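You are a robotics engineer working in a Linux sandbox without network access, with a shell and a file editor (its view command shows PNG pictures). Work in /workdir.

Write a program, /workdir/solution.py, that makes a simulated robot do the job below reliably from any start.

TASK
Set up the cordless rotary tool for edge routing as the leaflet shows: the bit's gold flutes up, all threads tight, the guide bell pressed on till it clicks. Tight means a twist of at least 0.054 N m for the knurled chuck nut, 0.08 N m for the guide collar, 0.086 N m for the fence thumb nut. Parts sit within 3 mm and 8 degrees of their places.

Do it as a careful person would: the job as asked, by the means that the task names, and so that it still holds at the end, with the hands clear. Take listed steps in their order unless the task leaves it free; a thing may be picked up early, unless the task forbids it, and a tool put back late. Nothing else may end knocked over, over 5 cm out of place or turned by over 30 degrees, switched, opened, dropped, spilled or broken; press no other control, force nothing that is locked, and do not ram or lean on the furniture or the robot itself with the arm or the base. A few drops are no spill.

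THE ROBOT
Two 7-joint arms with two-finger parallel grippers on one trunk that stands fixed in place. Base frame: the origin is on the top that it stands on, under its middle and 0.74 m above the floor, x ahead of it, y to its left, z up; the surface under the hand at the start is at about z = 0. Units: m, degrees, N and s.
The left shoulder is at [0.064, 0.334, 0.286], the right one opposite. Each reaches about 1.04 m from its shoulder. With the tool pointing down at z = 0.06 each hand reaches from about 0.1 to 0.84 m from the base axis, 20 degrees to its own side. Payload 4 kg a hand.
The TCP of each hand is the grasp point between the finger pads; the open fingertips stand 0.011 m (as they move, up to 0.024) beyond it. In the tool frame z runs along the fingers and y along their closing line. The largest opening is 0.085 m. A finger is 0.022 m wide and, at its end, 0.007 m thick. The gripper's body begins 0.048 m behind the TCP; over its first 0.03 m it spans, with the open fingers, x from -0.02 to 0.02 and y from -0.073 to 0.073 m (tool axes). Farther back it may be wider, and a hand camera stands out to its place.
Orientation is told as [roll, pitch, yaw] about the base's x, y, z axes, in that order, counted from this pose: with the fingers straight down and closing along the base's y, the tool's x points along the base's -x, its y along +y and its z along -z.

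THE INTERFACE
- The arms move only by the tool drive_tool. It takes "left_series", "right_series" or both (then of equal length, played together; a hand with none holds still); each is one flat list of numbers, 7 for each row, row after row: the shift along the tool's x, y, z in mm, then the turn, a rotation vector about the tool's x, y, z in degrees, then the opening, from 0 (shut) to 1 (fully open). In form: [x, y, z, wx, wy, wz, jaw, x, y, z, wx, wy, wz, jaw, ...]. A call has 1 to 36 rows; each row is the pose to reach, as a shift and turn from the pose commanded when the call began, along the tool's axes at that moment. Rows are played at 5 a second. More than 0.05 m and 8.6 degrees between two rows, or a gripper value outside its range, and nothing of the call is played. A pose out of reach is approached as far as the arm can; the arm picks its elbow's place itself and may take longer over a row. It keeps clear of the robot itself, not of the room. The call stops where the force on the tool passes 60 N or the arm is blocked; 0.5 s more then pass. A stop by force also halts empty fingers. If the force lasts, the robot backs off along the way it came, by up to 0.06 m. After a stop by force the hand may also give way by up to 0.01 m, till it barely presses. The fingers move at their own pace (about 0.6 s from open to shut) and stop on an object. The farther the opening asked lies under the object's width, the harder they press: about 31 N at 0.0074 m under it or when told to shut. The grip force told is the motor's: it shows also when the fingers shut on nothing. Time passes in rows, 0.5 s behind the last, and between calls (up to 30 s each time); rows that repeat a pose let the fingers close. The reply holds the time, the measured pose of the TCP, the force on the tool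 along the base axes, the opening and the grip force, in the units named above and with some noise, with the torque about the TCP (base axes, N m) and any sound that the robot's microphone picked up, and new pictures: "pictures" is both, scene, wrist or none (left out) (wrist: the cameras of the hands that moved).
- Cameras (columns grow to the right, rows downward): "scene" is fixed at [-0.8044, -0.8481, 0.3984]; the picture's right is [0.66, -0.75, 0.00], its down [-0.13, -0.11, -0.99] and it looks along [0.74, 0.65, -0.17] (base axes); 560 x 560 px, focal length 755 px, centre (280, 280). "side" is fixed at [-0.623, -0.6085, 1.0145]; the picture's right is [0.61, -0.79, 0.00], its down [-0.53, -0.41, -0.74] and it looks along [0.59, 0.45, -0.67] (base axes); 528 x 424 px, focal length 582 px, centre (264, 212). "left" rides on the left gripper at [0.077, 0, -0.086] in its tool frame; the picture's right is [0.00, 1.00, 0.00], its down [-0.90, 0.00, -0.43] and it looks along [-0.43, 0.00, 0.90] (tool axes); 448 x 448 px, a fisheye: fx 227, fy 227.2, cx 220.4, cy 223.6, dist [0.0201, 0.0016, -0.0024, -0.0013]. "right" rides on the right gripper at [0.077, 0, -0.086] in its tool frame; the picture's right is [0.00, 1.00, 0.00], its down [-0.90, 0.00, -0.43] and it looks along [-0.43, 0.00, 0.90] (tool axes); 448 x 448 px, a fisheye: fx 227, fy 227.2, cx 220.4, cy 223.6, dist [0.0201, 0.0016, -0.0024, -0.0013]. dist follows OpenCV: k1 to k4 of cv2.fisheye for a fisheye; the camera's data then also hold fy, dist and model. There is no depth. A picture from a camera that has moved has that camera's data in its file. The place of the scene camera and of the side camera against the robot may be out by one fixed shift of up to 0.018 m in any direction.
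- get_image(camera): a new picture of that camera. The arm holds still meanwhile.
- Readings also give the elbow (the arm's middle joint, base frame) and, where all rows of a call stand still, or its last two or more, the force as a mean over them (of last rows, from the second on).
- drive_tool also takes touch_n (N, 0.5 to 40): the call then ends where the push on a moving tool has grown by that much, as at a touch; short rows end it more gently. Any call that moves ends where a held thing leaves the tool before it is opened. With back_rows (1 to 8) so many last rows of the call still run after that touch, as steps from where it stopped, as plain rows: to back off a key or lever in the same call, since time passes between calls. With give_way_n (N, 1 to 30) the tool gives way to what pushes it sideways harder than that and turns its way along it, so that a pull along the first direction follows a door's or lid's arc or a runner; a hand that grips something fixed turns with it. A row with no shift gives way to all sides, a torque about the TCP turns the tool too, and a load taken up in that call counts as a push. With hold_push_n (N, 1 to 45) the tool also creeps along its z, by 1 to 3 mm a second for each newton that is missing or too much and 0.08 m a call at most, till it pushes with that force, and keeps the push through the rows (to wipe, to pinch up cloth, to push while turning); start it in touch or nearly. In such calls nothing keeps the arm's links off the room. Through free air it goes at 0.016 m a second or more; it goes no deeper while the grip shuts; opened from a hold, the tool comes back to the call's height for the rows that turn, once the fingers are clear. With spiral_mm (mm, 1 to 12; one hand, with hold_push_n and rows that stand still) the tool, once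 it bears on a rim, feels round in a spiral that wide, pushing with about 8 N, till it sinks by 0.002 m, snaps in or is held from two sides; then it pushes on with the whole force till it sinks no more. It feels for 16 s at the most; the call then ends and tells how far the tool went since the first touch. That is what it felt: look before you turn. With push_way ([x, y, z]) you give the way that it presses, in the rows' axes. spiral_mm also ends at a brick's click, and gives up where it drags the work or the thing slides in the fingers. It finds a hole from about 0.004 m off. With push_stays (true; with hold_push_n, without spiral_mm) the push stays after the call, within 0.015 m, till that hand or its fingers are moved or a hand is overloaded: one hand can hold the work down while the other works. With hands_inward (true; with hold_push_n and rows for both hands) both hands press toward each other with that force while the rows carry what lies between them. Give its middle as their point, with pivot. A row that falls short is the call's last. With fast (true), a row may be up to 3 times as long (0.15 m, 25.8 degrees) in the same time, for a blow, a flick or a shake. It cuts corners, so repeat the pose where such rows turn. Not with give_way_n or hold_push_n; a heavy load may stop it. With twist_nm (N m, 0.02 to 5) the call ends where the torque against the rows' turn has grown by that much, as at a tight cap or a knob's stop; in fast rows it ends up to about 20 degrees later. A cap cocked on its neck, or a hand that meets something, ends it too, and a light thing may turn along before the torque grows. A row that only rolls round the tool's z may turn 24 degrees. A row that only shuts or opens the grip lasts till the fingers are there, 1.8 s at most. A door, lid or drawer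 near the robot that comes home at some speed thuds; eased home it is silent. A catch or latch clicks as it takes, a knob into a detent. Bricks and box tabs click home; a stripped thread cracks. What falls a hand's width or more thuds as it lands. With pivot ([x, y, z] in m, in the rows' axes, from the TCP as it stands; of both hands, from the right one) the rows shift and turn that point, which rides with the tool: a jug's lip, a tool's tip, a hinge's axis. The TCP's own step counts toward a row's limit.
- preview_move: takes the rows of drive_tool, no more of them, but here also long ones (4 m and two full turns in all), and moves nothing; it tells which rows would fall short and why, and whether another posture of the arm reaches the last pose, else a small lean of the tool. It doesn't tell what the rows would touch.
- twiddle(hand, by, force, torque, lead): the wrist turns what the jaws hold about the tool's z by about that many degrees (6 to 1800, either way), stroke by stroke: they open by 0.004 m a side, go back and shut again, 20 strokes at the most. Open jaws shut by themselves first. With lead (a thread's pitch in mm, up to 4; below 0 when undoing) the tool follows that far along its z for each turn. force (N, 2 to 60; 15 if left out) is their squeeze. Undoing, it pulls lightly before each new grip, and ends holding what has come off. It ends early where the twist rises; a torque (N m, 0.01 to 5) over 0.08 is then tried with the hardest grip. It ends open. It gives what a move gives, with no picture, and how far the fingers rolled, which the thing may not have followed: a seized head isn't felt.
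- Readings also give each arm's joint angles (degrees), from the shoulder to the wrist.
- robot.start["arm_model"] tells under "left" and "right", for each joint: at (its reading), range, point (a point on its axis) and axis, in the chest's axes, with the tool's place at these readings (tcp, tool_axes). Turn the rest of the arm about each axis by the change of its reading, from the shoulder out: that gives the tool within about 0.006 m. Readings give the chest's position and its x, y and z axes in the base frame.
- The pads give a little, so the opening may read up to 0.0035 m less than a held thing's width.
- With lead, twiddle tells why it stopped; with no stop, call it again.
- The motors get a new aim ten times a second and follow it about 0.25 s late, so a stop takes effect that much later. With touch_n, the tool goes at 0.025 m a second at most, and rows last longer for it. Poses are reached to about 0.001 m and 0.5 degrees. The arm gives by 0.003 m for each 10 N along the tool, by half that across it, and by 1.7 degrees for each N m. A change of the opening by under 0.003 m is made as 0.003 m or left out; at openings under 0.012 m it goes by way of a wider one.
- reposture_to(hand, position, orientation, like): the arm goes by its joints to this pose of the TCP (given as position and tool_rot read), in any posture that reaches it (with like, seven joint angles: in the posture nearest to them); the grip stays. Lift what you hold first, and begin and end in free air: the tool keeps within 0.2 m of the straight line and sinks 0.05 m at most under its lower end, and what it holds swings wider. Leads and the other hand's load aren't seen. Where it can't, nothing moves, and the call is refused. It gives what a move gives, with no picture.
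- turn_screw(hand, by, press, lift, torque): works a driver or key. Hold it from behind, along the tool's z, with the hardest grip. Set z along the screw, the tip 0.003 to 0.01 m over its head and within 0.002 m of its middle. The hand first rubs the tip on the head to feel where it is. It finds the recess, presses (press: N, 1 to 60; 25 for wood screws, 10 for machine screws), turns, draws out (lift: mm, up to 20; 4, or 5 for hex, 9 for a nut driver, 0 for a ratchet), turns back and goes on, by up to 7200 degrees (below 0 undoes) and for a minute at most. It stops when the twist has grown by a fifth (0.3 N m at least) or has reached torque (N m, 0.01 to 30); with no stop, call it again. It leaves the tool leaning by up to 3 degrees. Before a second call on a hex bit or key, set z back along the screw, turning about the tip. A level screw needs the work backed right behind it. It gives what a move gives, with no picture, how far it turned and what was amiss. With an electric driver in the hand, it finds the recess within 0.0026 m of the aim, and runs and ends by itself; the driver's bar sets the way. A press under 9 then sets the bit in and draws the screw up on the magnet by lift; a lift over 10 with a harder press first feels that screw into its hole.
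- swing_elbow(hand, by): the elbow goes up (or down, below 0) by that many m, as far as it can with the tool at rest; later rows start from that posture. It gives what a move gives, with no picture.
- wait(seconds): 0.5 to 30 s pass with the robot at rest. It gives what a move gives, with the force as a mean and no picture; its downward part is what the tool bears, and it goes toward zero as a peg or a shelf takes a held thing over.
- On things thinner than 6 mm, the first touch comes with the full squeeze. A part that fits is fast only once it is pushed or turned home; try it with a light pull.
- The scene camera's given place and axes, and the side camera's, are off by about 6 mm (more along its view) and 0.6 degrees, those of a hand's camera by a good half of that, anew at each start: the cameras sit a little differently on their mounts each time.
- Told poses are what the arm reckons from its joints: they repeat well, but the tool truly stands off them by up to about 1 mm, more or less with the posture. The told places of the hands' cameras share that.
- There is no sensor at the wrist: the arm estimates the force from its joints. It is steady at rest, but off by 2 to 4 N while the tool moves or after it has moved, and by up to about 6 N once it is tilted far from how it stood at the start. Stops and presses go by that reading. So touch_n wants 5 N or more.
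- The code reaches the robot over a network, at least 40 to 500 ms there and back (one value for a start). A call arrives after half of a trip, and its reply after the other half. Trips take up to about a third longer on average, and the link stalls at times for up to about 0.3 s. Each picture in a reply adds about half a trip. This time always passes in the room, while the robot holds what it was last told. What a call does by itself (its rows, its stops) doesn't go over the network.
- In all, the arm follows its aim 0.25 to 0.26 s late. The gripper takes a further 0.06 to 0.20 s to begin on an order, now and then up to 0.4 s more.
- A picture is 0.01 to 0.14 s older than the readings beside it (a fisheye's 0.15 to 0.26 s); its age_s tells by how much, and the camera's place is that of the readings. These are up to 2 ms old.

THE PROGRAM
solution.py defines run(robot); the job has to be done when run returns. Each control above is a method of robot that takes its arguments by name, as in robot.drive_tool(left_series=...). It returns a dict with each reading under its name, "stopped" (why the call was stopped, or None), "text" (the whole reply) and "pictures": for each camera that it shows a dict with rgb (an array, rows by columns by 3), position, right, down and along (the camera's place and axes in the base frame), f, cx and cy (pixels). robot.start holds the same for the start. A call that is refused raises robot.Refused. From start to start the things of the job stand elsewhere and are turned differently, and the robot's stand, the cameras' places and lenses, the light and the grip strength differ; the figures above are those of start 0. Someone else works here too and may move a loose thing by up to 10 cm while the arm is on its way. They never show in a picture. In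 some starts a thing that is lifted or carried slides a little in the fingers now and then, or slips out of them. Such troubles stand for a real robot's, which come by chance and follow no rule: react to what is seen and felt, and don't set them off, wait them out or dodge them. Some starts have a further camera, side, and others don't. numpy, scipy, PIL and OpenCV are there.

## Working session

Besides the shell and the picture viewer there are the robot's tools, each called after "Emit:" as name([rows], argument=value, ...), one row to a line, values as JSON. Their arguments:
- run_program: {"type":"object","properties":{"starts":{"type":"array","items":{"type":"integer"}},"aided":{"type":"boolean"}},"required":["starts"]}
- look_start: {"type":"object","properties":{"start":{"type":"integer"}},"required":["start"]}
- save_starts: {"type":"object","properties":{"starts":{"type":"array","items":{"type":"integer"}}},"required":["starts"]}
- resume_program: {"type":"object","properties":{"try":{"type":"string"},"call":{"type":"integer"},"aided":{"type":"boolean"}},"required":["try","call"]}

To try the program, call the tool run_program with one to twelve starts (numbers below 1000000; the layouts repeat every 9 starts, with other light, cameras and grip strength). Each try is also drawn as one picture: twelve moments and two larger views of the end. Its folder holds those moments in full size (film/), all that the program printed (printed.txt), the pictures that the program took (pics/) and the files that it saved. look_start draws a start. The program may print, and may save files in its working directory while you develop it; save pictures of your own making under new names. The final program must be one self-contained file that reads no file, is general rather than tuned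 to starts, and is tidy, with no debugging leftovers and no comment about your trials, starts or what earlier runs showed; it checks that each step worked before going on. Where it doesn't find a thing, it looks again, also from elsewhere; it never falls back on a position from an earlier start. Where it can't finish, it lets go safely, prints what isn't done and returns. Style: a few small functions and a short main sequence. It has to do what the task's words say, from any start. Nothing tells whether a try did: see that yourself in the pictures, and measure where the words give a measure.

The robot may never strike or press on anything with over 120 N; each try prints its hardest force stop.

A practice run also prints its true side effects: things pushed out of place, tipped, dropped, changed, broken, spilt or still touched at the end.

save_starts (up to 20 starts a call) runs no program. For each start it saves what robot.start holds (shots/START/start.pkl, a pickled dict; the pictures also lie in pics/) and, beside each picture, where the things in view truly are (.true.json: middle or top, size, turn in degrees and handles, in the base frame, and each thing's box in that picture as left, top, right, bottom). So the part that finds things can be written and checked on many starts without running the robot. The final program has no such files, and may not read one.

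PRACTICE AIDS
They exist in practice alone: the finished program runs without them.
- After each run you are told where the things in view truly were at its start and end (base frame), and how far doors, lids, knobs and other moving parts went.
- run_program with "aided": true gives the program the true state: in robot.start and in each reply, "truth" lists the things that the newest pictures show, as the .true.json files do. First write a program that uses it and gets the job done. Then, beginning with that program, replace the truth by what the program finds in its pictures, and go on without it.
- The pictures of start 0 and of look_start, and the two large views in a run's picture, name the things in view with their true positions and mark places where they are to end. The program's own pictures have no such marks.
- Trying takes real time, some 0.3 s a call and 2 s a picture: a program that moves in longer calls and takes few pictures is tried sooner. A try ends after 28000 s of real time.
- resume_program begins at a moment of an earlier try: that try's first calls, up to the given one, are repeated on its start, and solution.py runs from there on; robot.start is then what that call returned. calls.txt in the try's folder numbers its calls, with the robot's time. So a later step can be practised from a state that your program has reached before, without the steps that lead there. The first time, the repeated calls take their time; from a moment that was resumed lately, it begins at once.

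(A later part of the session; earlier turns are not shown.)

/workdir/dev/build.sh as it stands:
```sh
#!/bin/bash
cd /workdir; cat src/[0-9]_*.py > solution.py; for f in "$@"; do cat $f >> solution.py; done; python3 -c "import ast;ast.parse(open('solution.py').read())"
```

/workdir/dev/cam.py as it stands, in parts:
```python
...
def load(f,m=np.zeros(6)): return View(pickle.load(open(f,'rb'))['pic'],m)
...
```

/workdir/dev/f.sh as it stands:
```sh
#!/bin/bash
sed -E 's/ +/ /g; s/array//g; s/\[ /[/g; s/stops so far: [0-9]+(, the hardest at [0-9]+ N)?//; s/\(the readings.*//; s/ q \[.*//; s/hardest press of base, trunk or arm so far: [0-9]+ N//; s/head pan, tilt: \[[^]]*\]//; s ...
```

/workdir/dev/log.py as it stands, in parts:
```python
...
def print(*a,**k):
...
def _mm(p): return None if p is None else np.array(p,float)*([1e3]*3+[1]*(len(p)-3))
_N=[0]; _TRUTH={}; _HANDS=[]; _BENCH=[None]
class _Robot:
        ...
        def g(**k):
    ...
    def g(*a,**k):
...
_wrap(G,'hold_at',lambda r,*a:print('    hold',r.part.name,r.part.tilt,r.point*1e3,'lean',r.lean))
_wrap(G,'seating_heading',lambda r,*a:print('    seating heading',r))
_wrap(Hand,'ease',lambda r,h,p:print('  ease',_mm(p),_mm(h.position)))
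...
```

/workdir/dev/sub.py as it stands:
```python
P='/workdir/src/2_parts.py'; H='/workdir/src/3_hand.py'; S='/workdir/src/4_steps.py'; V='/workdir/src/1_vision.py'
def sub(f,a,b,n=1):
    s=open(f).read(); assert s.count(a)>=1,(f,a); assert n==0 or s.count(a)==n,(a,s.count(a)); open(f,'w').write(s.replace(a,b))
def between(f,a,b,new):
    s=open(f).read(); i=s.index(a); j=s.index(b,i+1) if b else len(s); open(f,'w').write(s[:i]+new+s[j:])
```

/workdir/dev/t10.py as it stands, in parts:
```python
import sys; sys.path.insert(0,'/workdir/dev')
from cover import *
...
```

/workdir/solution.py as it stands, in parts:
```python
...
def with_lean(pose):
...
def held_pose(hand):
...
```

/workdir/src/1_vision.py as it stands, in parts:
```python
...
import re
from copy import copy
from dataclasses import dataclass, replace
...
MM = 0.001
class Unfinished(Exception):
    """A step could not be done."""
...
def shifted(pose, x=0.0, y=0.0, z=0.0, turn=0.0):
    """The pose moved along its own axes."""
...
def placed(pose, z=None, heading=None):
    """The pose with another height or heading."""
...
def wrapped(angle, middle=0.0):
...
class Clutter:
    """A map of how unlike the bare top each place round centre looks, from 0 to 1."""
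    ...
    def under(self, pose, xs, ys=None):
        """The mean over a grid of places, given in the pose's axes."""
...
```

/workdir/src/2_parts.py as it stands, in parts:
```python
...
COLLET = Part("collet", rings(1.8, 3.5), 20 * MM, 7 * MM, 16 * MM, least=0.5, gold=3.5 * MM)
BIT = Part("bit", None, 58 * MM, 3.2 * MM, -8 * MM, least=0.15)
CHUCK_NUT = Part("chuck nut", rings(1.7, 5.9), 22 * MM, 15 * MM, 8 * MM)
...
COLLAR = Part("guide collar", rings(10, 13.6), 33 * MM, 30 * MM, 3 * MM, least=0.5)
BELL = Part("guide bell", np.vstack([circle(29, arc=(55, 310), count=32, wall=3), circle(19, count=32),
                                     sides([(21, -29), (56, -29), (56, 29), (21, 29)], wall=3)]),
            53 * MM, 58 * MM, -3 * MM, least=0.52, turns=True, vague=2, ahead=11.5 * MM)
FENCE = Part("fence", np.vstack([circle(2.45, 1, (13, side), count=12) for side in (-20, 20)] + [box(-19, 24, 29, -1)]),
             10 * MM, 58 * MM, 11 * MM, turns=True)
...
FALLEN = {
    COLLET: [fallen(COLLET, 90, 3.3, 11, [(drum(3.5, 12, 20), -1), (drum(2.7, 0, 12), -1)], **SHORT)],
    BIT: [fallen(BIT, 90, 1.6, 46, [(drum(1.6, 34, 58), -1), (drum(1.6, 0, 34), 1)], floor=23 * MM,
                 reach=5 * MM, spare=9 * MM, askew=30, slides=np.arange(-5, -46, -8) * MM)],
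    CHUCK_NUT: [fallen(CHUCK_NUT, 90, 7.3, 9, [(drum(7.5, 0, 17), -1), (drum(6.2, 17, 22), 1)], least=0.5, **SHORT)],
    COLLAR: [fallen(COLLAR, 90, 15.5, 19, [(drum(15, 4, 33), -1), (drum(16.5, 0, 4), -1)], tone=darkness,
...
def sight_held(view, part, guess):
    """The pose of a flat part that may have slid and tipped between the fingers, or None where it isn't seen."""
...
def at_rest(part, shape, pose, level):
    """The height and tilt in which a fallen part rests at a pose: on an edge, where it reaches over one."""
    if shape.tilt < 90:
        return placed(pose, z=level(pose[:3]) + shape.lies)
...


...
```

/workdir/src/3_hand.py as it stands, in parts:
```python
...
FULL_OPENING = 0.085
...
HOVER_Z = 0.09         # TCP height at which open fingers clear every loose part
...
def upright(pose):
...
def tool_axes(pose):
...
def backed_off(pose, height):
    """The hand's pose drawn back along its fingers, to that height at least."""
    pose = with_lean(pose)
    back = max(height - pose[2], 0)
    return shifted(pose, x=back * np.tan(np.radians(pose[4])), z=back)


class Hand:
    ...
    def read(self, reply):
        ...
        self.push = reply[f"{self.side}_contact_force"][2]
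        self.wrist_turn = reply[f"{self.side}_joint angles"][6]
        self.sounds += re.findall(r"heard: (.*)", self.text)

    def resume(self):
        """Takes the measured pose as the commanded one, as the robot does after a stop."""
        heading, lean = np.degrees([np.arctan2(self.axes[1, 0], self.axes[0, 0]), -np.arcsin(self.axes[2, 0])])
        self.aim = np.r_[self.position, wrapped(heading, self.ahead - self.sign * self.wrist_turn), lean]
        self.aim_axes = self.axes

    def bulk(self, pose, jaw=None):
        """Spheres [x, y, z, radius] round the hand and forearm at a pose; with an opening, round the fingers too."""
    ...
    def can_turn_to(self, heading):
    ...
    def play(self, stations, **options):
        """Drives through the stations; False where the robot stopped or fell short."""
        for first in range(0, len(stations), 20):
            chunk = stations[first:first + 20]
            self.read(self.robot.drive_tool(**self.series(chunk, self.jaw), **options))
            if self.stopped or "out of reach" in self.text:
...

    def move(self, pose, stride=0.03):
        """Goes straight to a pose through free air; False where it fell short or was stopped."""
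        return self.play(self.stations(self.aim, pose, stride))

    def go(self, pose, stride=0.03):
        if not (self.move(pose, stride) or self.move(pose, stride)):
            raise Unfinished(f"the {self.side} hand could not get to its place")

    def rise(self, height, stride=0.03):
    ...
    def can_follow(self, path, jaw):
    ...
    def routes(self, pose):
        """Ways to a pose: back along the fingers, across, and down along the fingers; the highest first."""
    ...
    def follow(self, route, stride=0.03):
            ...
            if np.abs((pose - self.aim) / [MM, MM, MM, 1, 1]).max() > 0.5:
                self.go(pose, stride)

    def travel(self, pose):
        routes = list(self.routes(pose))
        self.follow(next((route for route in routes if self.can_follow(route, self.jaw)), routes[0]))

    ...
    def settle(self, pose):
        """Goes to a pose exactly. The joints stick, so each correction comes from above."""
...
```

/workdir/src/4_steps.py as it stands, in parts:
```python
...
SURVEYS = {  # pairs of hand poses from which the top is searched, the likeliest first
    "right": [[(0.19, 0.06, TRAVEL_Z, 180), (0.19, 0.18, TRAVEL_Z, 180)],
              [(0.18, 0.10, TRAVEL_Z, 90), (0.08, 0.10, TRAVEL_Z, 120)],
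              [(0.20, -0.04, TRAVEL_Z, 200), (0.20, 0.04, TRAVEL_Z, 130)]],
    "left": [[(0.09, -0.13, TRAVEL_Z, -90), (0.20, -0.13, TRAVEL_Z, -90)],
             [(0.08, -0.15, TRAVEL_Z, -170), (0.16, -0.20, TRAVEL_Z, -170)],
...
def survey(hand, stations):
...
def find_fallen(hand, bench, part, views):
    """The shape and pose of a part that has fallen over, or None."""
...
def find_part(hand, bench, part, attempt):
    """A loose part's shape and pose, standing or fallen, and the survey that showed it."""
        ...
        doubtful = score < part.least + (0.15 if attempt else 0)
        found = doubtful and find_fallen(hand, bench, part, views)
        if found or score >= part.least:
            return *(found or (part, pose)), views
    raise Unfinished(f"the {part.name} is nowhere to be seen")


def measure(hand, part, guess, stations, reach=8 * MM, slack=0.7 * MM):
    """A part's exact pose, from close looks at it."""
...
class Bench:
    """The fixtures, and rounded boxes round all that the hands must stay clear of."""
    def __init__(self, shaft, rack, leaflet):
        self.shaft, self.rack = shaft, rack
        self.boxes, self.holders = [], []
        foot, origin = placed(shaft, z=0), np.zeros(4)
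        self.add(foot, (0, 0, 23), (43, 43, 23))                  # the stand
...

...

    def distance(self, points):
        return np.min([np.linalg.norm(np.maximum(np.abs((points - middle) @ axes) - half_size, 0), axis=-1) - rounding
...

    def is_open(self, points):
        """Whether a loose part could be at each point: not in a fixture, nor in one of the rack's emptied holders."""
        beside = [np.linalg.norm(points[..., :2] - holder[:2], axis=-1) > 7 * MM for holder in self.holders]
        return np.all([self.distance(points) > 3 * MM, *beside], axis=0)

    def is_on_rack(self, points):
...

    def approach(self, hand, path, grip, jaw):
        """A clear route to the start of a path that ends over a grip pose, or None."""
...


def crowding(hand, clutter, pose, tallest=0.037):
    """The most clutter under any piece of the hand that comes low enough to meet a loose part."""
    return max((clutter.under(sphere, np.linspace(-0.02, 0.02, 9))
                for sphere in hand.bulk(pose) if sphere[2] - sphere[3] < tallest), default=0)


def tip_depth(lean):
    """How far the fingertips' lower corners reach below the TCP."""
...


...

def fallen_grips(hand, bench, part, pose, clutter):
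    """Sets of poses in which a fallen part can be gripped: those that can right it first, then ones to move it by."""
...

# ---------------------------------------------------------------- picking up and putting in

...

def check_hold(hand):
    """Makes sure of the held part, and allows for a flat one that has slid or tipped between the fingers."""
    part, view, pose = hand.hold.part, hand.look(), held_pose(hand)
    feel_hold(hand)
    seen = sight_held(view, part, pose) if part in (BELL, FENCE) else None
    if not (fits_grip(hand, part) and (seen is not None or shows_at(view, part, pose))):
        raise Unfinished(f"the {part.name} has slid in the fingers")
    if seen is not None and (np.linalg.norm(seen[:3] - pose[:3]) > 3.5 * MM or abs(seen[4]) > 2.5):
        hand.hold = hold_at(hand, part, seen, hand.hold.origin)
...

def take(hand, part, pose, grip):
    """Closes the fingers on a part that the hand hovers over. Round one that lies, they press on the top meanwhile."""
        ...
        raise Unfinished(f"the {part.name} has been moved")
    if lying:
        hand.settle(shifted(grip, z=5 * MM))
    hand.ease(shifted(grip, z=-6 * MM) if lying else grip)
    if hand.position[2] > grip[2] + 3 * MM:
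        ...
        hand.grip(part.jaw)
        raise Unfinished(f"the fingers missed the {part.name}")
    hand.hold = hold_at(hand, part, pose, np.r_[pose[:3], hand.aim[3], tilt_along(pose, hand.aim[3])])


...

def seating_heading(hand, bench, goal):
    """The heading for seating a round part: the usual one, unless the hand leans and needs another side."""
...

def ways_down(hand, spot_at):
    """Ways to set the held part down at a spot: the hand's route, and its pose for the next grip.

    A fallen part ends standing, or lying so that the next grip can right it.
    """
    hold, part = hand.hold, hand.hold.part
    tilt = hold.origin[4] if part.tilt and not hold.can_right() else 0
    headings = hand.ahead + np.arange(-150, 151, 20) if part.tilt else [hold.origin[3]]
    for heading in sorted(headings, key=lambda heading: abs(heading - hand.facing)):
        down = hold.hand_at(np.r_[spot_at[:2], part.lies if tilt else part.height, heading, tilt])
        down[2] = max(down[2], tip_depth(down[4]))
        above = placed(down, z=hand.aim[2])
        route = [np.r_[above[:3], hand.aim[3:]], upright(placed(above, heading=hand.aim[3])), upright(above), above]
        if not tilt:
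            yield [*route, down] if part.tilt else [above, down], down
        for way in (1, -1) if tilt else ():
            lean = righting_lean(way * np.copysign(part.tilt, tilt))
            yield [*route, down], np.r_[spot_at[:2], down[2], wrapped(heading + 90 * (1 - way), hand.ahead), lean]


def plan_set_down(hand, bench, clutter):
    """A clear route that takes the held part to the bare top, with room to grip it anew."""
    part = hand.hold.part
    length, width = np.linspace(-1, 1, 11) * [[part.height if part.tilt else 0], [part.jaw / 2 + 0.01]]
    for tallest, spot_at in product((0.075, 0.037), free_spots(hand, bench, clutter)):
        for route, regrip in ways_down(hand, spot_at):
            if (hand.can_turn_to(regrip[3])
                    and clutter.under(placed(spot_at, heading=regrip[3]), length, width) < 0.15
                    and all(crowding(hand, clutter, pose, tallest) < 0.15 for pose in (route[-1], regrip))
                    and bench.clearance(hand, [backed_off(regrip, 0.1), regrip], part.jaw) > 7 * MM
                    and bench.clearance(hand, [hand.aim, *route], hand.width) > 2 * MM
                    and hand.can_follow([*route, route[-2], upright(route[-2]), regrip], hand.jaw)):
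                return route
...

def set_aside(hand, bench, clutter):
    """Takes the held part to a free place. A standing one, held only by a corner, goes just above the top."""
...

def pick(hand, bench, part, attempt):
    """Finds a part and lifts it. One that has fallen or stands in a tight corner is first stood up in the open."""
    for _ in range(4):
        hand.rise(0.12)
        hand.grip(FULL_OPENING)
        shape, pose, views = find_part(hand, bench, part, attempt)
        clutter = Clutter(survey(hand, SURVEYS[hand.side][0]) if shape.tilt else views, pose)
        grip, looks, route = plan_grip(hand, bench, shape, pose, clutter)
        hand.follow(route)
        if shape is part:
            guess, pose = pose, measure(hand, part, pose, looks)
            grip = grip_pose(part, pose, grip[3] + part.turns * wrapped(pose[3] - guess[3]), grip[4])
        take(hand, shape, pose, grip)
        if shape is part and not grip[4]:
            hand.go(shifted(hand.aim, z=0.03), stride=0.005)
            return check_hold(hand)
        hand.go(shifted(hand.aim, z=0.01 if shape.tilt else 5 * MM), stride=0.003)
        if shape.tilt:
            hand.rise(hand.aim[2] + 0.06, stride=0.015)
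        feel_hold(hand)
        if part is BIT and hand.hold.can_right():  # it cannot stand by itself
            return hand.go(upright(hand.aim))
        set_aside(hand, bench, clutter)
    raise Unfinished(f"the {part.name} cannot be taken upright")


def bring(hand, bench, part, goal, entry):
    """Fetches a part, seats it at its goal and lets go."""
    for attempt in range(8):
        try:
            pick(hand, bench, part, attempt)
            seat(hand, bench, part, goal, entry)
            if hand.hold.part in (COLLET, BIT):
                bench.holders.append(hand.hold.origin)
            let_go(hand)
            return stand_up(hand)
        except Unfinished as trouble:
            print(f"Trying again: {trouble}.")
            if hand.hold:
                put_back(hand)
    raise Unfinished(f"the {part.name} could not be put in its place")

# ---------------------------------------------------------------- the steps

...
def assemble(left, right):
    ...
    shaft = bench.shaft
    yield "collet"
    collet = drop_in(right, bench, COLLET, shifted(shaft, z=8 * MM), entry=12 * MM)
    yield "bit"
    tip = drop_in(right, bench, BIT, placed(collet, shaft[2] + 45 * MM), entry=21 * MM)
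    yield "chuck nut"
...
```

```bash
cd /workdir; cp -r src src_v5; cat > /tmp/ed.py <<'E'
import sys; sys.path.insert(0,'/workdir/dev')
from sub import *
# hands
sub(H,'''        self.wrist_turn = reply[f"{self.side}_joint angles"][6]
''','''        self.joints = reply[f"{self.side}_joint angles"]
        self.elbow = reply[f"{self.side}_elbow"]
''')
sub(H,'self.sign * self.wrist_turn','self.sign * self.joints[6]')
sub(H,'''        for first in range(0, len(stations), 20):
            chunk = stations[first:first + 20]
''','''        if np.abs(self.aim_axes - tool_axes(self.aim)).max() > 0.008:  # knocked askew: first straighten up
            stations = [self.aim, *stations]
        for first in range(0, len(stations), 20):
            chunk = stations[first:first + 20]
''')
sub(H,'''        return self.play(self.stations(self.aim, pose, stride))
''','''        if self.elbow[0] > 0.24 and abs(self.joints[2]) > 35:  # the elbow has swung out toward the window
            self.read(self.robot.swing_elbow(hand=self.side, by=0.15))
            self.resume()
        return self.play(self.stations(self.aim, pose, stride))
''')
sub(H,'''                self.go(pose, stride)

    def travel''','''                self.go(pose, stride)
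        if np.linalg.norm(self.position - self.aim[:3]) > 2 * MM:  # in free air, only a stop leaves such a gap
            self.aim = np.r_[self.position, self.aim[3:]]

    def travel''')
# parts
sub(P,'''    """The height and tilt in which a fallen part rests at a pose: on an edge, where it reaches over one."""
    if shape.tilt < 90:''','''    """The height and tilt in which a fallen part rests at a pose. The long bit may reach over an edge."""
    if part is not BIT:''')
# steps
sub(S,'''        self.boxes, self.holders = [], []
''','''        self.boxes, self.failed_grips = [], []
''')
sub(S,'''        """Whether a loose part could be at each point: not in a fixture, nor in one of the rack's emptied holders."""
        beside = [np.linalg.norm(points[..., :2] - holder[:2], axis=-1) > 7 * MM for holder in self.holders]
        return np.all([self.distance(points) > 3 * MM, *beside], axis=0)
''','''        """Whether a loose part could be at each point, in that no fixture stands under it."""
        return self.distance(np.minimum(points, [1, 1, 0.02])) > MM

    def has_failed(self, grip):
        return any((np.abs(grip - failed) < [0.005, 0.005, 0.01, 25, 5]).all() for failed in self.failed_grips)
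''')
sub(S,'''        found = doubtful and find_fallen(hand, bench, part, views)
        if found or score >= part.least:
            return *(found or (part, pose)), views
''','''        found = doubtful and find_fallen(hand, bench, part, views)
        if found:
            return *found, views
        if score >= part.least:
            return part, pose if bench.is_on_rack(pose[:3]) else placed(pose, bench.level(pose[:3]) + part.height), views
''')
between(S,'def crowding','def tip_depth','''def crowding(hand, clutter, pose, tallest=0.037):
    """The most clutter under any piece of the hand that comes low enough to meet a loose part."""
    return max((clutter.under(sphere, np.linspace(-0.02, 0.02, 9))
                for sphere in hand.bulk(pose) if sphere[2] - sphere[3] < tallest), default=0)


''')
between(S,'def fallen_grips','# ---------------------------------------------------------------- picking','''def righting_grips(hand, bench, part, pose, clutter, most_crowding):
    """The poses in which a fallen part can be gripped so that the hand can then turn it upright."""
    grips = [fallen_grip(bench, part, pose, 1.5 * MM, heading, righting_lean(tilt_along(pose, heading)))
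             for heading in wrapped(pose[3] + np.array([0, 180]), hand.ahead) if pose[4] == part.tilt]
    return [grip for grip in grips if grip is not None and crowding(hand, clutter, grip) < most_crowding]


def fallen_grips(hand, bench, part, pose, clutter):
    """Sets of poses in which a fallen part can be gripped: those that can right it first, then ones to move it by."""
    yield righting_grips(hand, bench, part, pose, clutter, 0.25)
    for bite, lean, turn in product((3 * MM, 1.5 * MM), (0, 17, 27), np.arange(0, part.askew + 1, 15)):
        headings = {*wrapped(pose[3] + np.array([turn, -turn, 180 + turn, 180 - turn]), hand.ahead)}
        grips = [fallen_grip(bench, part, pose, bite, *way) for way in product(headings, {lean, -lean}, part.slides)]
        yield [grip for grip in grips if grip is not None]


def way_to(hand, bench, part, grip, margin=4 * MM):
    """The poses from which the hand looks at a part before it grips it, and a clear route there; or None."""
    hover = backed_off(grip, max(HOVER_Z, grip[2] + 0.035))
    if part.tilt:
        choices = [[upright(hover)]]
    else:
        choices = [[shifted(hover, turn=by) for by in turns] for turns in ((-35, 35), (60, 0), (-60, 0)) if not grip[4]]
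    for looks in [*choices, [hover]]:
        route = bench.approach(hand, [*looks, hover], grip, part.jaw, margin)
        if route:
            return looks, route
    return None


def plan_grip(hand, bench, part, pose, clutter):
    """The pose for gripping a part, the poses from which the hand looks at it first, and the route there."""
    for grips in fallen_grips(hand, bench, part, pose, clutter) if part.tilt else standing_grips(hand, part, pose):
        grips = [grip for grip in grips if hand.can_turn_to(grip[3]) and not bench.has_failed(grip)]
        for grip in sorted(grips, key=lambda grip: grip_cost(hand, bench, part, pose, clutter, grip))[:8]:
            way = way_to(hand, bench, part, grip)
            if way:
                return grip, *way
    raise Unfinished(f"the {part.name} is where the hand cannot get at it")


''')
between(S,'    def approach','def crowding','''    def approach(self, hand, path, grip, jaw, margin=4 * MM):
        """A clear route to the start of a path that ends over a grip pose, or None."""
        if all(hand.can_turn_to(pose[3]) for pose in path) and self.clearance(hand, [path[-1], grip], jaw) > margin:
            for route in hand.routes(path[0]):
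                if (self.clearance(hand, route[-2:] + path, hand.jaw) > margin
                        and hand.can_follow(route + path + [grip], jaw)):
                    return route
        return None


''')
sub(S,'''    seen = sight_held(view, part, pose) if part in (BELL, FENCE) else None
''','''    seen = sight_held(view, part, pose) if part.turns and not part.solids else None
''')
sub(S,'def take(hand, part, pose, grip):','def take(hand, bench, part, pose, grip):')
sub(S,'''    if lying:
        hand.settle(shifted(grip, z=5 * MM))
''','''    bench.failed_grips.append(grip)
    if lying:
        hand.settle(shifted(grip, z=5 * MM))
''')
sub(S,'''        raise Unfinished(f"the fingers missed the {part.name}")
''','''        raise Unfinished(f"the fingers missed the {part.name}")
    bench.failed_grips.pop()
''')
between(S,'def seating_heading','    check_hold(hand)\n    for x, y','''def seating(hand, bench, part, goal):
    """The goal for the held part, with a heading that suits the hand; None if it has to be gripped anew first."""
    hold = hand.hold
    goal = placed(goal, goal[2] + hold.part.height - part.height, goal[3] if part.turns else hand.facing)
    if not hold.part.tilt:
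        return goal if abs(hand.aim[4]) < 2 else None
    if not hold.can_right() or (part.turns and (hold.part.aside or hold.origin[4] < 0)):
        return None
    for turn in [0] if part.turns else sorted(range(-300, 301, 15), key=abs):
        path = [hold.hand_at(shifted(goal, z=rise, turn=turn)) for rise in (0.09, 0)]
        if (hand.can_turn_to(path[0][3]) and bench.clearance(hand, path) > 0.015
                and hand.can_follow([upright(path[0]), *path], hand.jaw)):
            return shifted(goal, turn=turn)
    return None


def seat(hand, bench, part, goal, entry):
    """Lowers the held part from entry above its goal until it rests there, feeling round where it catches."""
    unseen_slide = 16 * MM if part is BIT else 0
    height = entry + unseen_slide + 4 * MM
    carry(hand, bench, hand.hold.hand_at(shifted(goal, z=height + (0.025 if hand.hold.part.tilt else 0.012))))
''')
between(S,'def ways_down','def set_aside','''def ways_down(hand, spot_at):
    """Ways to set the held part down at a spot, standing if the hold allows it: its pose, and the hand's route."""
    hold, part = hand.hold, hand.hold.part
    tilt, back = hold.origin[4] if part.tilt and not hold.can_right() else 0, 180 * (hold.origin[4] < 0)
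    headings = hand.ahead + np.arange(-150, 151, 20) if part.tilt else [hold.origin[3]]
    for heading in sorted(headings, key=lambda heading: abs(wrapped(heading + back - hand.facing))):
        down = hold.hand_at(np.r_[spot_at[:2], part.lies if tilt else part.height, heading, tilt])
        down[2] = max(down[2], tip_depth(down[4]))
        above = placed(down, z=hand.aim[2])
        turning = [np.r_[above[:3], hand.aim[3:]], upright(placed(above, heading=hand.aim[3])), upright(above)]
        yield np.r_[spot_at[:2], part.lies if tilt else 0, heading + back, part.tilt if tilt else 0], [
            *(turning if part.tilt else []), above, down]


def plan_set_down(hand, bench, clutter):
    """A clear route that takes the held part to the bare top, where the next grip can take it upright."""
    part = hand.hold.part
    length, width = np.linspace(-1, 1, 11) * [[part.height if part.tilt else 0], [part.jaw / 2 + 0.01]]
    for tallest, spot_at in product((0.075, 0.037), free_spots(hand, bench, clutter)):
        for pose, route in ways_down(hand, spot_at):
            down = route[-1]
            if (clutter.under(pose, length, width) < 0.15 and crowding(hand, clutter, down, tallest) < 0.15
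                    and bench.clearance(hand, [backed_off(down, 0.1), down], part.jaw) > 7 * MM
                    and bench.clearance(hand, [hand.aim, *route], hand.width) > 2 * MM
                    and (not pose[4] or any(way_to(hand, bench, part, grip, 0.015)
                                            for grip in righting_grips(hand, bench, part, pose, clutter, 0.1)))
                    and hand.can_follow([*route, route[-2], upright(route[-2])], hand.jaw)):
                return route
    raise Unfinished(f"there is no room to set the {part.name} down")


''')
between(S,'def pick(','# ---------------------------------------------------------------- the steps','''def pick(hand, bench, part, attempt):
    """Finds a part, standing or fallen, and lifts it. Returns the clutter round it."""
    hand.rise(0.12)
    hand.grip(FULL_OPENING)
    shape, pose, views = find_part(hand, bench, part, attempt)
    clutter = Clutter(survey(hand, SURVEYS[hand.side][0]) if shape.tilt else views, pose)
    grip, looks, route = plan_grip(hand, bench, shape, pose, clutter)
    hand.follow(route)
    if not shape.tilt:
        guess, pose = pose, measure(hand, part, pose, looks)
        grip = grip_pose(part, pose, grip[3] + part.turns * wrapped(pose[3] - guess[3]), grip[4])
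    take(hand, bench, shape, pose, grip)
    if shape.tilt:
        hand.go(shifted(hand.aim, z=0.01), stride=0.003)
        hand.rise(hand.aim[2] + 0.06, stride=0.015)
        if bench.clearance(hand, [hand.aim, upright(hand.aim)], hand.width) > 4 * MM:
            hand.go(upright(hand.aim))
    elif grip[4]:
        hand.go(shifted(hand.aim, z=5 * MM), stride=0.003)
    else:
        hand.go(shifted(hand.aim, z=0.03), stride=0.005)
        check_hold(hand)
    feel_hold(hand)
    return clutter


def bring(hand, bench, part, goal, entry):
    """Fetches a part, seats it at its goal and lets go. One that is held awkwardly is first set down in the open."""
    origins = []
    for attempt in range(12):
        try:
            clutter = pick(hand, bench, part, attempt)
            origins.append(hand.hold.origin)
            place = seating(hand, bench, part, goal)
            if place is None:
                set_aside(hand, bench, clutter)
                continue
            seat(hand, bench, part, place, entry)
            let_go(hand)
            if part in (COLLET, BIT):
                bench.add(placed(origins[0], z=0), (0, 0, 8), (0, 0, 9), 6)  # its emptied holder
            return stand_up(hand)
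        except Unfinished as trouble:
            print(f"Trying again: {trouble}.")
            if hand.hold:
                put_back(hand)
    raise Unfinished(f"the {part.name} could not be put in its place")


''')
sub(S,'''    yield "collet"
    collet = drop_in(right, bench, COLLET, shifted(shaft, z=8 * MM), entry=12 * MM)
''','''    yield "collet"
    with bench.minding(placed(bench.rack, z=0), (0, 0, 35), (3, 0, 33), 3):  # the bit stands there meanwhile
        collet = drop_in(right, bench, COLLET, shifted(shaft, z=8 * MM), entry=12 * MM)
''')
sub(S,'''    def distance(self, points):''','''    @contextmanager
    def minding(self, *box):
        """Keeps clear of one more box for a while."""
        index = len(self.boxes)
        self.add(*box)
        yield
        del self.boxes[index]

    def distance(self, points):''')
sub(V,'from copy import copy','from contextlib import contextmanager\nfrom copy import copy')
E
python3 /tmp/ed.py; sed -i "s/_wrap(G,'seating_heading',lambda r,\*a:print('    seating heading',r))/_wrap(G,'seating',lambda r,h,*a:h.hold.part.tilt and print('    seating',_mm(r)))/" dev/log.py; dev/build.sh dev/log.py; grep -n "put_back(hand)" -B8 src/4_steps.py | sed -n 1,3p; grep -c . src/*
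```

```text
450-
451-def stand_up(hand):
452-    """Lifts a leaning hand off what it has set down, and stands it upright."""
src/1_vision.py:183
src/2_parts.py:168
src/3_hand.py:190
src/4_steps.py:558
```

```bash
cd /workdir; cat > /tmp/ed.py <<'E'
import sys; sys.path.insert(0,'/workdir/dev')
from sub import *
sub(H,'''        if self.elbow[0] > 0.24 and abs(self.joints[2]) > 35:  # the elbow has swung out toward the window
            self.read(self.robot.swing_elbow(hand=self.side, by=0.15))
            self.resume()
''','')
sub(H,'''    def go(self, pose, stride=0.03):
''','''    def go(self, pose, stride=0.03):
        if self.elbow[0] > 0.24 and abs(self.joints[2]) > 35:  # the elbow has swung out toward the window
            self.read(self.robot.swing_elbow(hand=self.side, by=0.15))
''')
sub(H,'''    """The hand's pose drawn back along its fingers, to that height at least."""''','''    """The hand's pose drawn back along its fingers, to that height at least, but not far to the side."""''')
sub(H,'x=back * np.tan(np.radians(pose[4])), z=back','x=np.clip(back * np.tan(np.radians(pose[4])), -0.12, 0.12), z=back')
sub(S,'''    if seen is not None and (np.linalg.norm''','''    if seen is not None and (part.tilt or np.linalg.norm''')
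sub(S,'''    raise Unfinished(f"the {part.name} is where the hand cannot get at it")''','''    bench.failed_grips.clear()
    raise Unfinished(f"the {part.name} is where the hand cannot get at it")''')
E
python3 /tmp/ed.py; for d in runs/01[7-9]_* runs/02*_* runs/03[0-2]_*; do [ -f $d/log.txt ] && ! grep -q DROP $d/log.txt && grep -H -B0 "left the tool\|leaves the tool\|no longer" $d/log.txt | grep -v "w 0.04[01]" | sed -E 's/ +/ /g; s/runs.//; s/.log.txt//' | cut -c1-100; done | head -30
```

```text
019_start20: ! #8 t=109 r [143.7 35.7 288.7] [-1.2, 0.6, -0.5] w 0.0 heard: thud | stopped in row 2 
021_start20: ! #11 t=112 r [139.5 14.1 289.3] [0.0, 0.7, 0.5] w 0.0047 heard: thud | stopped in row 
028_start24: ! #329 t=691 l [ 223.8 -225.4 86.2] [0.3, 1.3, 2.1] w 0.0 heard: thud | stopped in row 
028_start25: ! #360 t=643 l [125.1 -50.4 243.1] [0.3, -0.4, 0.4] w 0.0317 stopped in row 1 (left han
028_start39: ! #364 t=630 l [125.4 -49.2 242.8] [0.0, 0.6, 0.1] w 0.0391 stopped in row 1 (left hand
028_start40: ! #136 t=191 r [133.3 51.7 289.5] [0.7, 1.6, 0.8] w 0.0 heard: thud | stopped in row 6 
```

```bash
cd /workdir; cat > dev/exp.py <<'E'

_RNG=[None]; _DONE={}
_carry=carry
def carry(h,bench,above):
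    if _RNG[0] is None: _RNG[0]=np.random.default_rng(int(h.robot.start['pictures']['left']['rgb'].astype(np.int64).sum())+SEED)
    rng=_RNG[0]; part=h.hold.part; key=part.name+str(round(above[0],2)) if 'thumb' in part.name else part.name
    first=key not in _DONE; _DONE[key]=1
    if not first or part.tilt or rng.random()>DROP.get(part.name,0): return _carry(h,bench,above)
    routes=[]
    h.follow=lambda r,*a:routes.append(r)
    _carry(h,bench,above); del h.follow
    route=routes[0]; k=rng.choice(LEGS); f=rng.uniform(0.15,1)*(0.6 if k==2 else 1)
    h.follow(route[:k]); nxt=with_lean(placed(route[k],heading=wrapped(route[k][3],h.ahead))); h.go(h.aim+f*(nxt-h.aim))
    print('DROP #%d'%_N[0],part.name,'leg',k,'from',_mm(held_pose(h)))
    h.grip(h.width+0.006)
    h.read(h.robot.wait(seconds=1))
    h.go(shifted(h.aim,z=0.03))
    h.grip(0)
    h.follow(route[k+(k==0):])
E
cat > dev/k.py <<'E'

SEED=1; LEGS=[0,0,0,1]
DROP={'collet':0.55,'bit':0.35,'chuck nut':0.5,'guide collar':0.2,'guide bell':0.6,'fence':0.1,'thumb nut':0.3}
E
cat > dev/sum2.sh <<'E'
#!/bin/bash
# sum2.sh 046 [width]: trouble lines of each start
for d in /workdir/runs/$1_*; do echo "-- ${d##*/}"; grep "DROP\|Trying\|Done\|Not done\|Traceback\|Error\|leant\|passed its limit\|  hold .* \(90\|52\|78\) \|free place\|TRUE moved.*tilt [1-9][0-9]" $d/log.txt | /workdir/dev/f.sh 400 | sed -E 's/^ ?DROP #([0-9]+) (.*) leg (.) from.*/DROP#\1 \2 L\3/; s/Trying again: //; s/ TRUE moved [a-z ]+//; s/ yaw [-0-9.]+//; s/ hold [a-z ]+ ([0-9]+) .* lean ([-0-9]+).*/hold\1:\2/; s/ free place (#[0-9]+).*/aside\1/; s/the [a-z ]+ slipped out of the fingers./slip/; s/.*! (#[0-9]+).*(leant|passed its limit at [0-9]+).*/!\1 \2/' | uniq | tr '\n' ';' | cut -c1-${2:-600}; echo; done
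E
chmod +x dev/sum2.sh; dev/build.sh dev/log.py dev/k.py dev/exp.py; python3 -c "
import solution" && echo ok; dev/sum2.sh 045 300
```

```text
ok
-- 045_start0
DROP#87 collet L2;slip;the collet is where the hand cannot get at it.;the collet has been moved.;the collet is where the hand cannot get at it.;!#357 passed its limit at 78;!#358 passed its limit at 73;the right hand could not get to its place.;DROP#450 guide collar L1;slip;DROP#571 thumb nut L0;sli

-- 045_start1
DROP#88 collet L2;slip;the collet is where the hand cannot get at it.;something is in the way beside the collet.;the collet is where the hand cannot get at it.;DROP#272 bit L0;!#276 passed its limit at 68;!#277 passed its limit at 68;the right hand could not get to its place.;the chuck nut has slid 

-- 045_start3
DROP#87 collet L1;slip;something is in the way beside the chuck nut.;DROP#614 guide bell L0;[142 -197 26] tilt 78;slip;[143 -196 26] tilt 78;hold78:78;aside#667;[171 -213 26] tilt 78;something is in the way beside the guide bell.;[171 -215 26] tilt 78;something is in the way beside the guide bell.;[

-- 045_start5
DROP#84 collet L0;[146 33 3] tilt 90;slip;hold90:-46;aside#151;[27 136 3] tilt 90;hold90:90;aside#224;[-13 139 3] tilt 90;hold90:90;aside#287;[-54 143 3] tilt 90;something is in the way beside the collet.;hold90:90;aside#475;[-34 189 3] tilt 90;!#517 leant;!#518 leant;the right hand could not get to
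```

```bash
cd /workdir; cat > dev/fake.py <<'E'
import sys,pickle; sys.path.insert(0,'/workdir'); import os; os.chdir('/tmp')
import numpy as np
src=''.join(open('/workdir/src/'+f).read() for f in sorted(os.listdir('/workdir/src')) if f.endswith('.py'))
import types; M=types.ModuleType('sol'); sys.modules['sol']=M; exec(src,M.__dict__)
globals().update({k:v for k,v in M.__dict__.items() if not k.startswith('__')})
class R:
    start=pickle.load(open('/workdir/shots/0/start.pkl','rb'))
    def preview_move(s,**k): return {}
def hand(side):
    h=Hand(R(),side); h.aim=np.r_[0.19,0.1*-h.sign,0.29,h.facing,0]; h.aim_axes=tool_axes(h.aim); return h
bench=Bench(np.r_[0.125,-0.05,0.167,-90],np.r_[0.155,0.133,0.012,-90],np.r_[0.22,0.076,0,0,27])
class C:
    def under(s,*a): return 0.0
np.set_printoptions(precision=1,suppress=True,linewidth=200)
def mm(p): return np.array(p,float)*([1e3]*3+[1]*(len(p)-3))
E
cat > /tmp/t.py <<'E'
exec(open('/workdir/dev/fake.py').read())
h=hand('left')
for shape in FALLEN[BELL]:
  for xy in ((0.184,-0.215),(0.1,-0.17)):
    out=[]
    for hd in range(-180,180,30):
        pose=np.r_[xy,shape.lies,hd,shape.tilt]
        gs=righting_grips(h,bench,shape,pose,C(),0.25)
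        out.append('%d:'%hd+''.join(('Y' if way_to(h,bench,shape,g) else 'n')+'%d'%g[4] for g in gs))
    print(shape.tilt,shape.aside,xy,*out)
h=hand('right')
for part in (COLLET,BIT,CHUCK_NUT,COLLAR):
  shape=FALLEN[part][0]
  for xy in ((0.06,0.12),(0.0,0.15),(0.09,0.2),(0.146,0.03)):
    out=[]
    for hd in range(-180,180,30):
        pose=np.r_[xy,shape.lies,hd,shape.tilt]
        gs=righting_grips(h,bench,shape,pose,C(),0.25)
        out.append('%d:'%hd+''.join('%d '%g[4] for g in gs if way_to(h,bench,shape,g,0.012)))
    print(part.name[:6],xy,*[o for o in out if not o.endswith(':')])
E
python3 /tmp/t.py
```

```text
52 0.0 (0.184, -0.215) -180:Y16Y-36 -150:n16n-36 -120:n16n-36 -90:Y16n-36 -60:Y16n-36 -30:Y16Y-36 0:Y16Y-36 30:n16n-36 60:Y16Y-36 90:n16n-36 120:n16n-36 150:Y16Y-36
52 0.0 (0.1, -0.17) -180:Y16Y-36 -150:Y16n-36 -120:n16n-36 -90:n16n-36 -60:Y16n-36 -30:Y16Y-36 0:Y16Y-36 30:Y16n-36 60:n16n-36 90:n16n-36 120:n16n-36 150:Y16Y-36
78 0.045 (0.184, -0.215) -180:n29n-49 -150:n29n-49 -120:n29n-49 -90:n29n-49 -60:n29n-49 -30:n29n-49 0:n29n-49 30:n29n-49 60:n29n-49 90:n29n-49 120:n29n-49 150:n29n-49
78 0.045 (0.1, -0.17) -180:n29n-49 -150:n29n-49 -120:n29n-49 -90:n29n-49 -60:Y29n-49 -30:Y29Y-49 0:n29n-49 30:n29n-49 60:n29n-49 90:n29n-49 120:n29n-49 150:Y29Y-49
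78 -0.045 (0.184, -0.215) -180:Y29Y-49 -150:n29n-49 -120:n29n-49 -90:n29n-49 -60:n29n-49 -30:n29n-49 0:Y29n-49 30:n29n-49 60:n29n-49 90:n29n-49 120:n29n-49 150:n29n-49
78 -0.045 (0.1, -0.17) -180:Y29Y-49 -150:Y29Y-49 -120:n29n-49 -90:n29n-49 -60:n29n-49 -30:n29n-49 0:Y29Y-49 30:n29n-49 60:n29n-49 90:n29n-49 120:n29n-49 150:n29n-49
collet (0.06, 0.12) 0:35  30:35  150:35 -55 
collet (0.0, 0.15) -180:35 -55  -150:35  -30:35  0:35  30:35  120:35  150:35 
collet (0.09, 0.2) -180:-55  -150:35 -55  -60:35 -55 
collet (0.146, 0.03) 90:35 
bit (0.06, 0.12) 0:35  30:35  150:35 -55 
bit (0.0, 0.15) -180:35 -55  -150:35  -30:35  0:35  30:35  120:35  150:35 
bit (0.09, 0.2) -150:35 -55  -60:35 -55  -30:35 
bit (0.146, 0.03) 60:35  90:35 
chuck  (0.06, 0.12) 0:35  30:35  150:35 -55 
chuck  (0.0, 0.15) -180:35 -55  -150:35  -30:35  0:35  30:35  120:35  150:35 
chuck  (0.09, 0.2) -180:-55  -150:35 -55  -60:35 -55 
chuck  (0.146, 0.03) 90:35 
guide  (0.06, 0.12) 0:35  30:35  150:35 -55 
guide  (0.0, 0.15) -180:35 -55  -150:35  -30:35  0:35  30:35  120:35  150:35 
guide  (0.09, 0.2) -150:35 -55  -60:35 -55  -30:35 
guide  (0.146, 0.03) 90:35 
```

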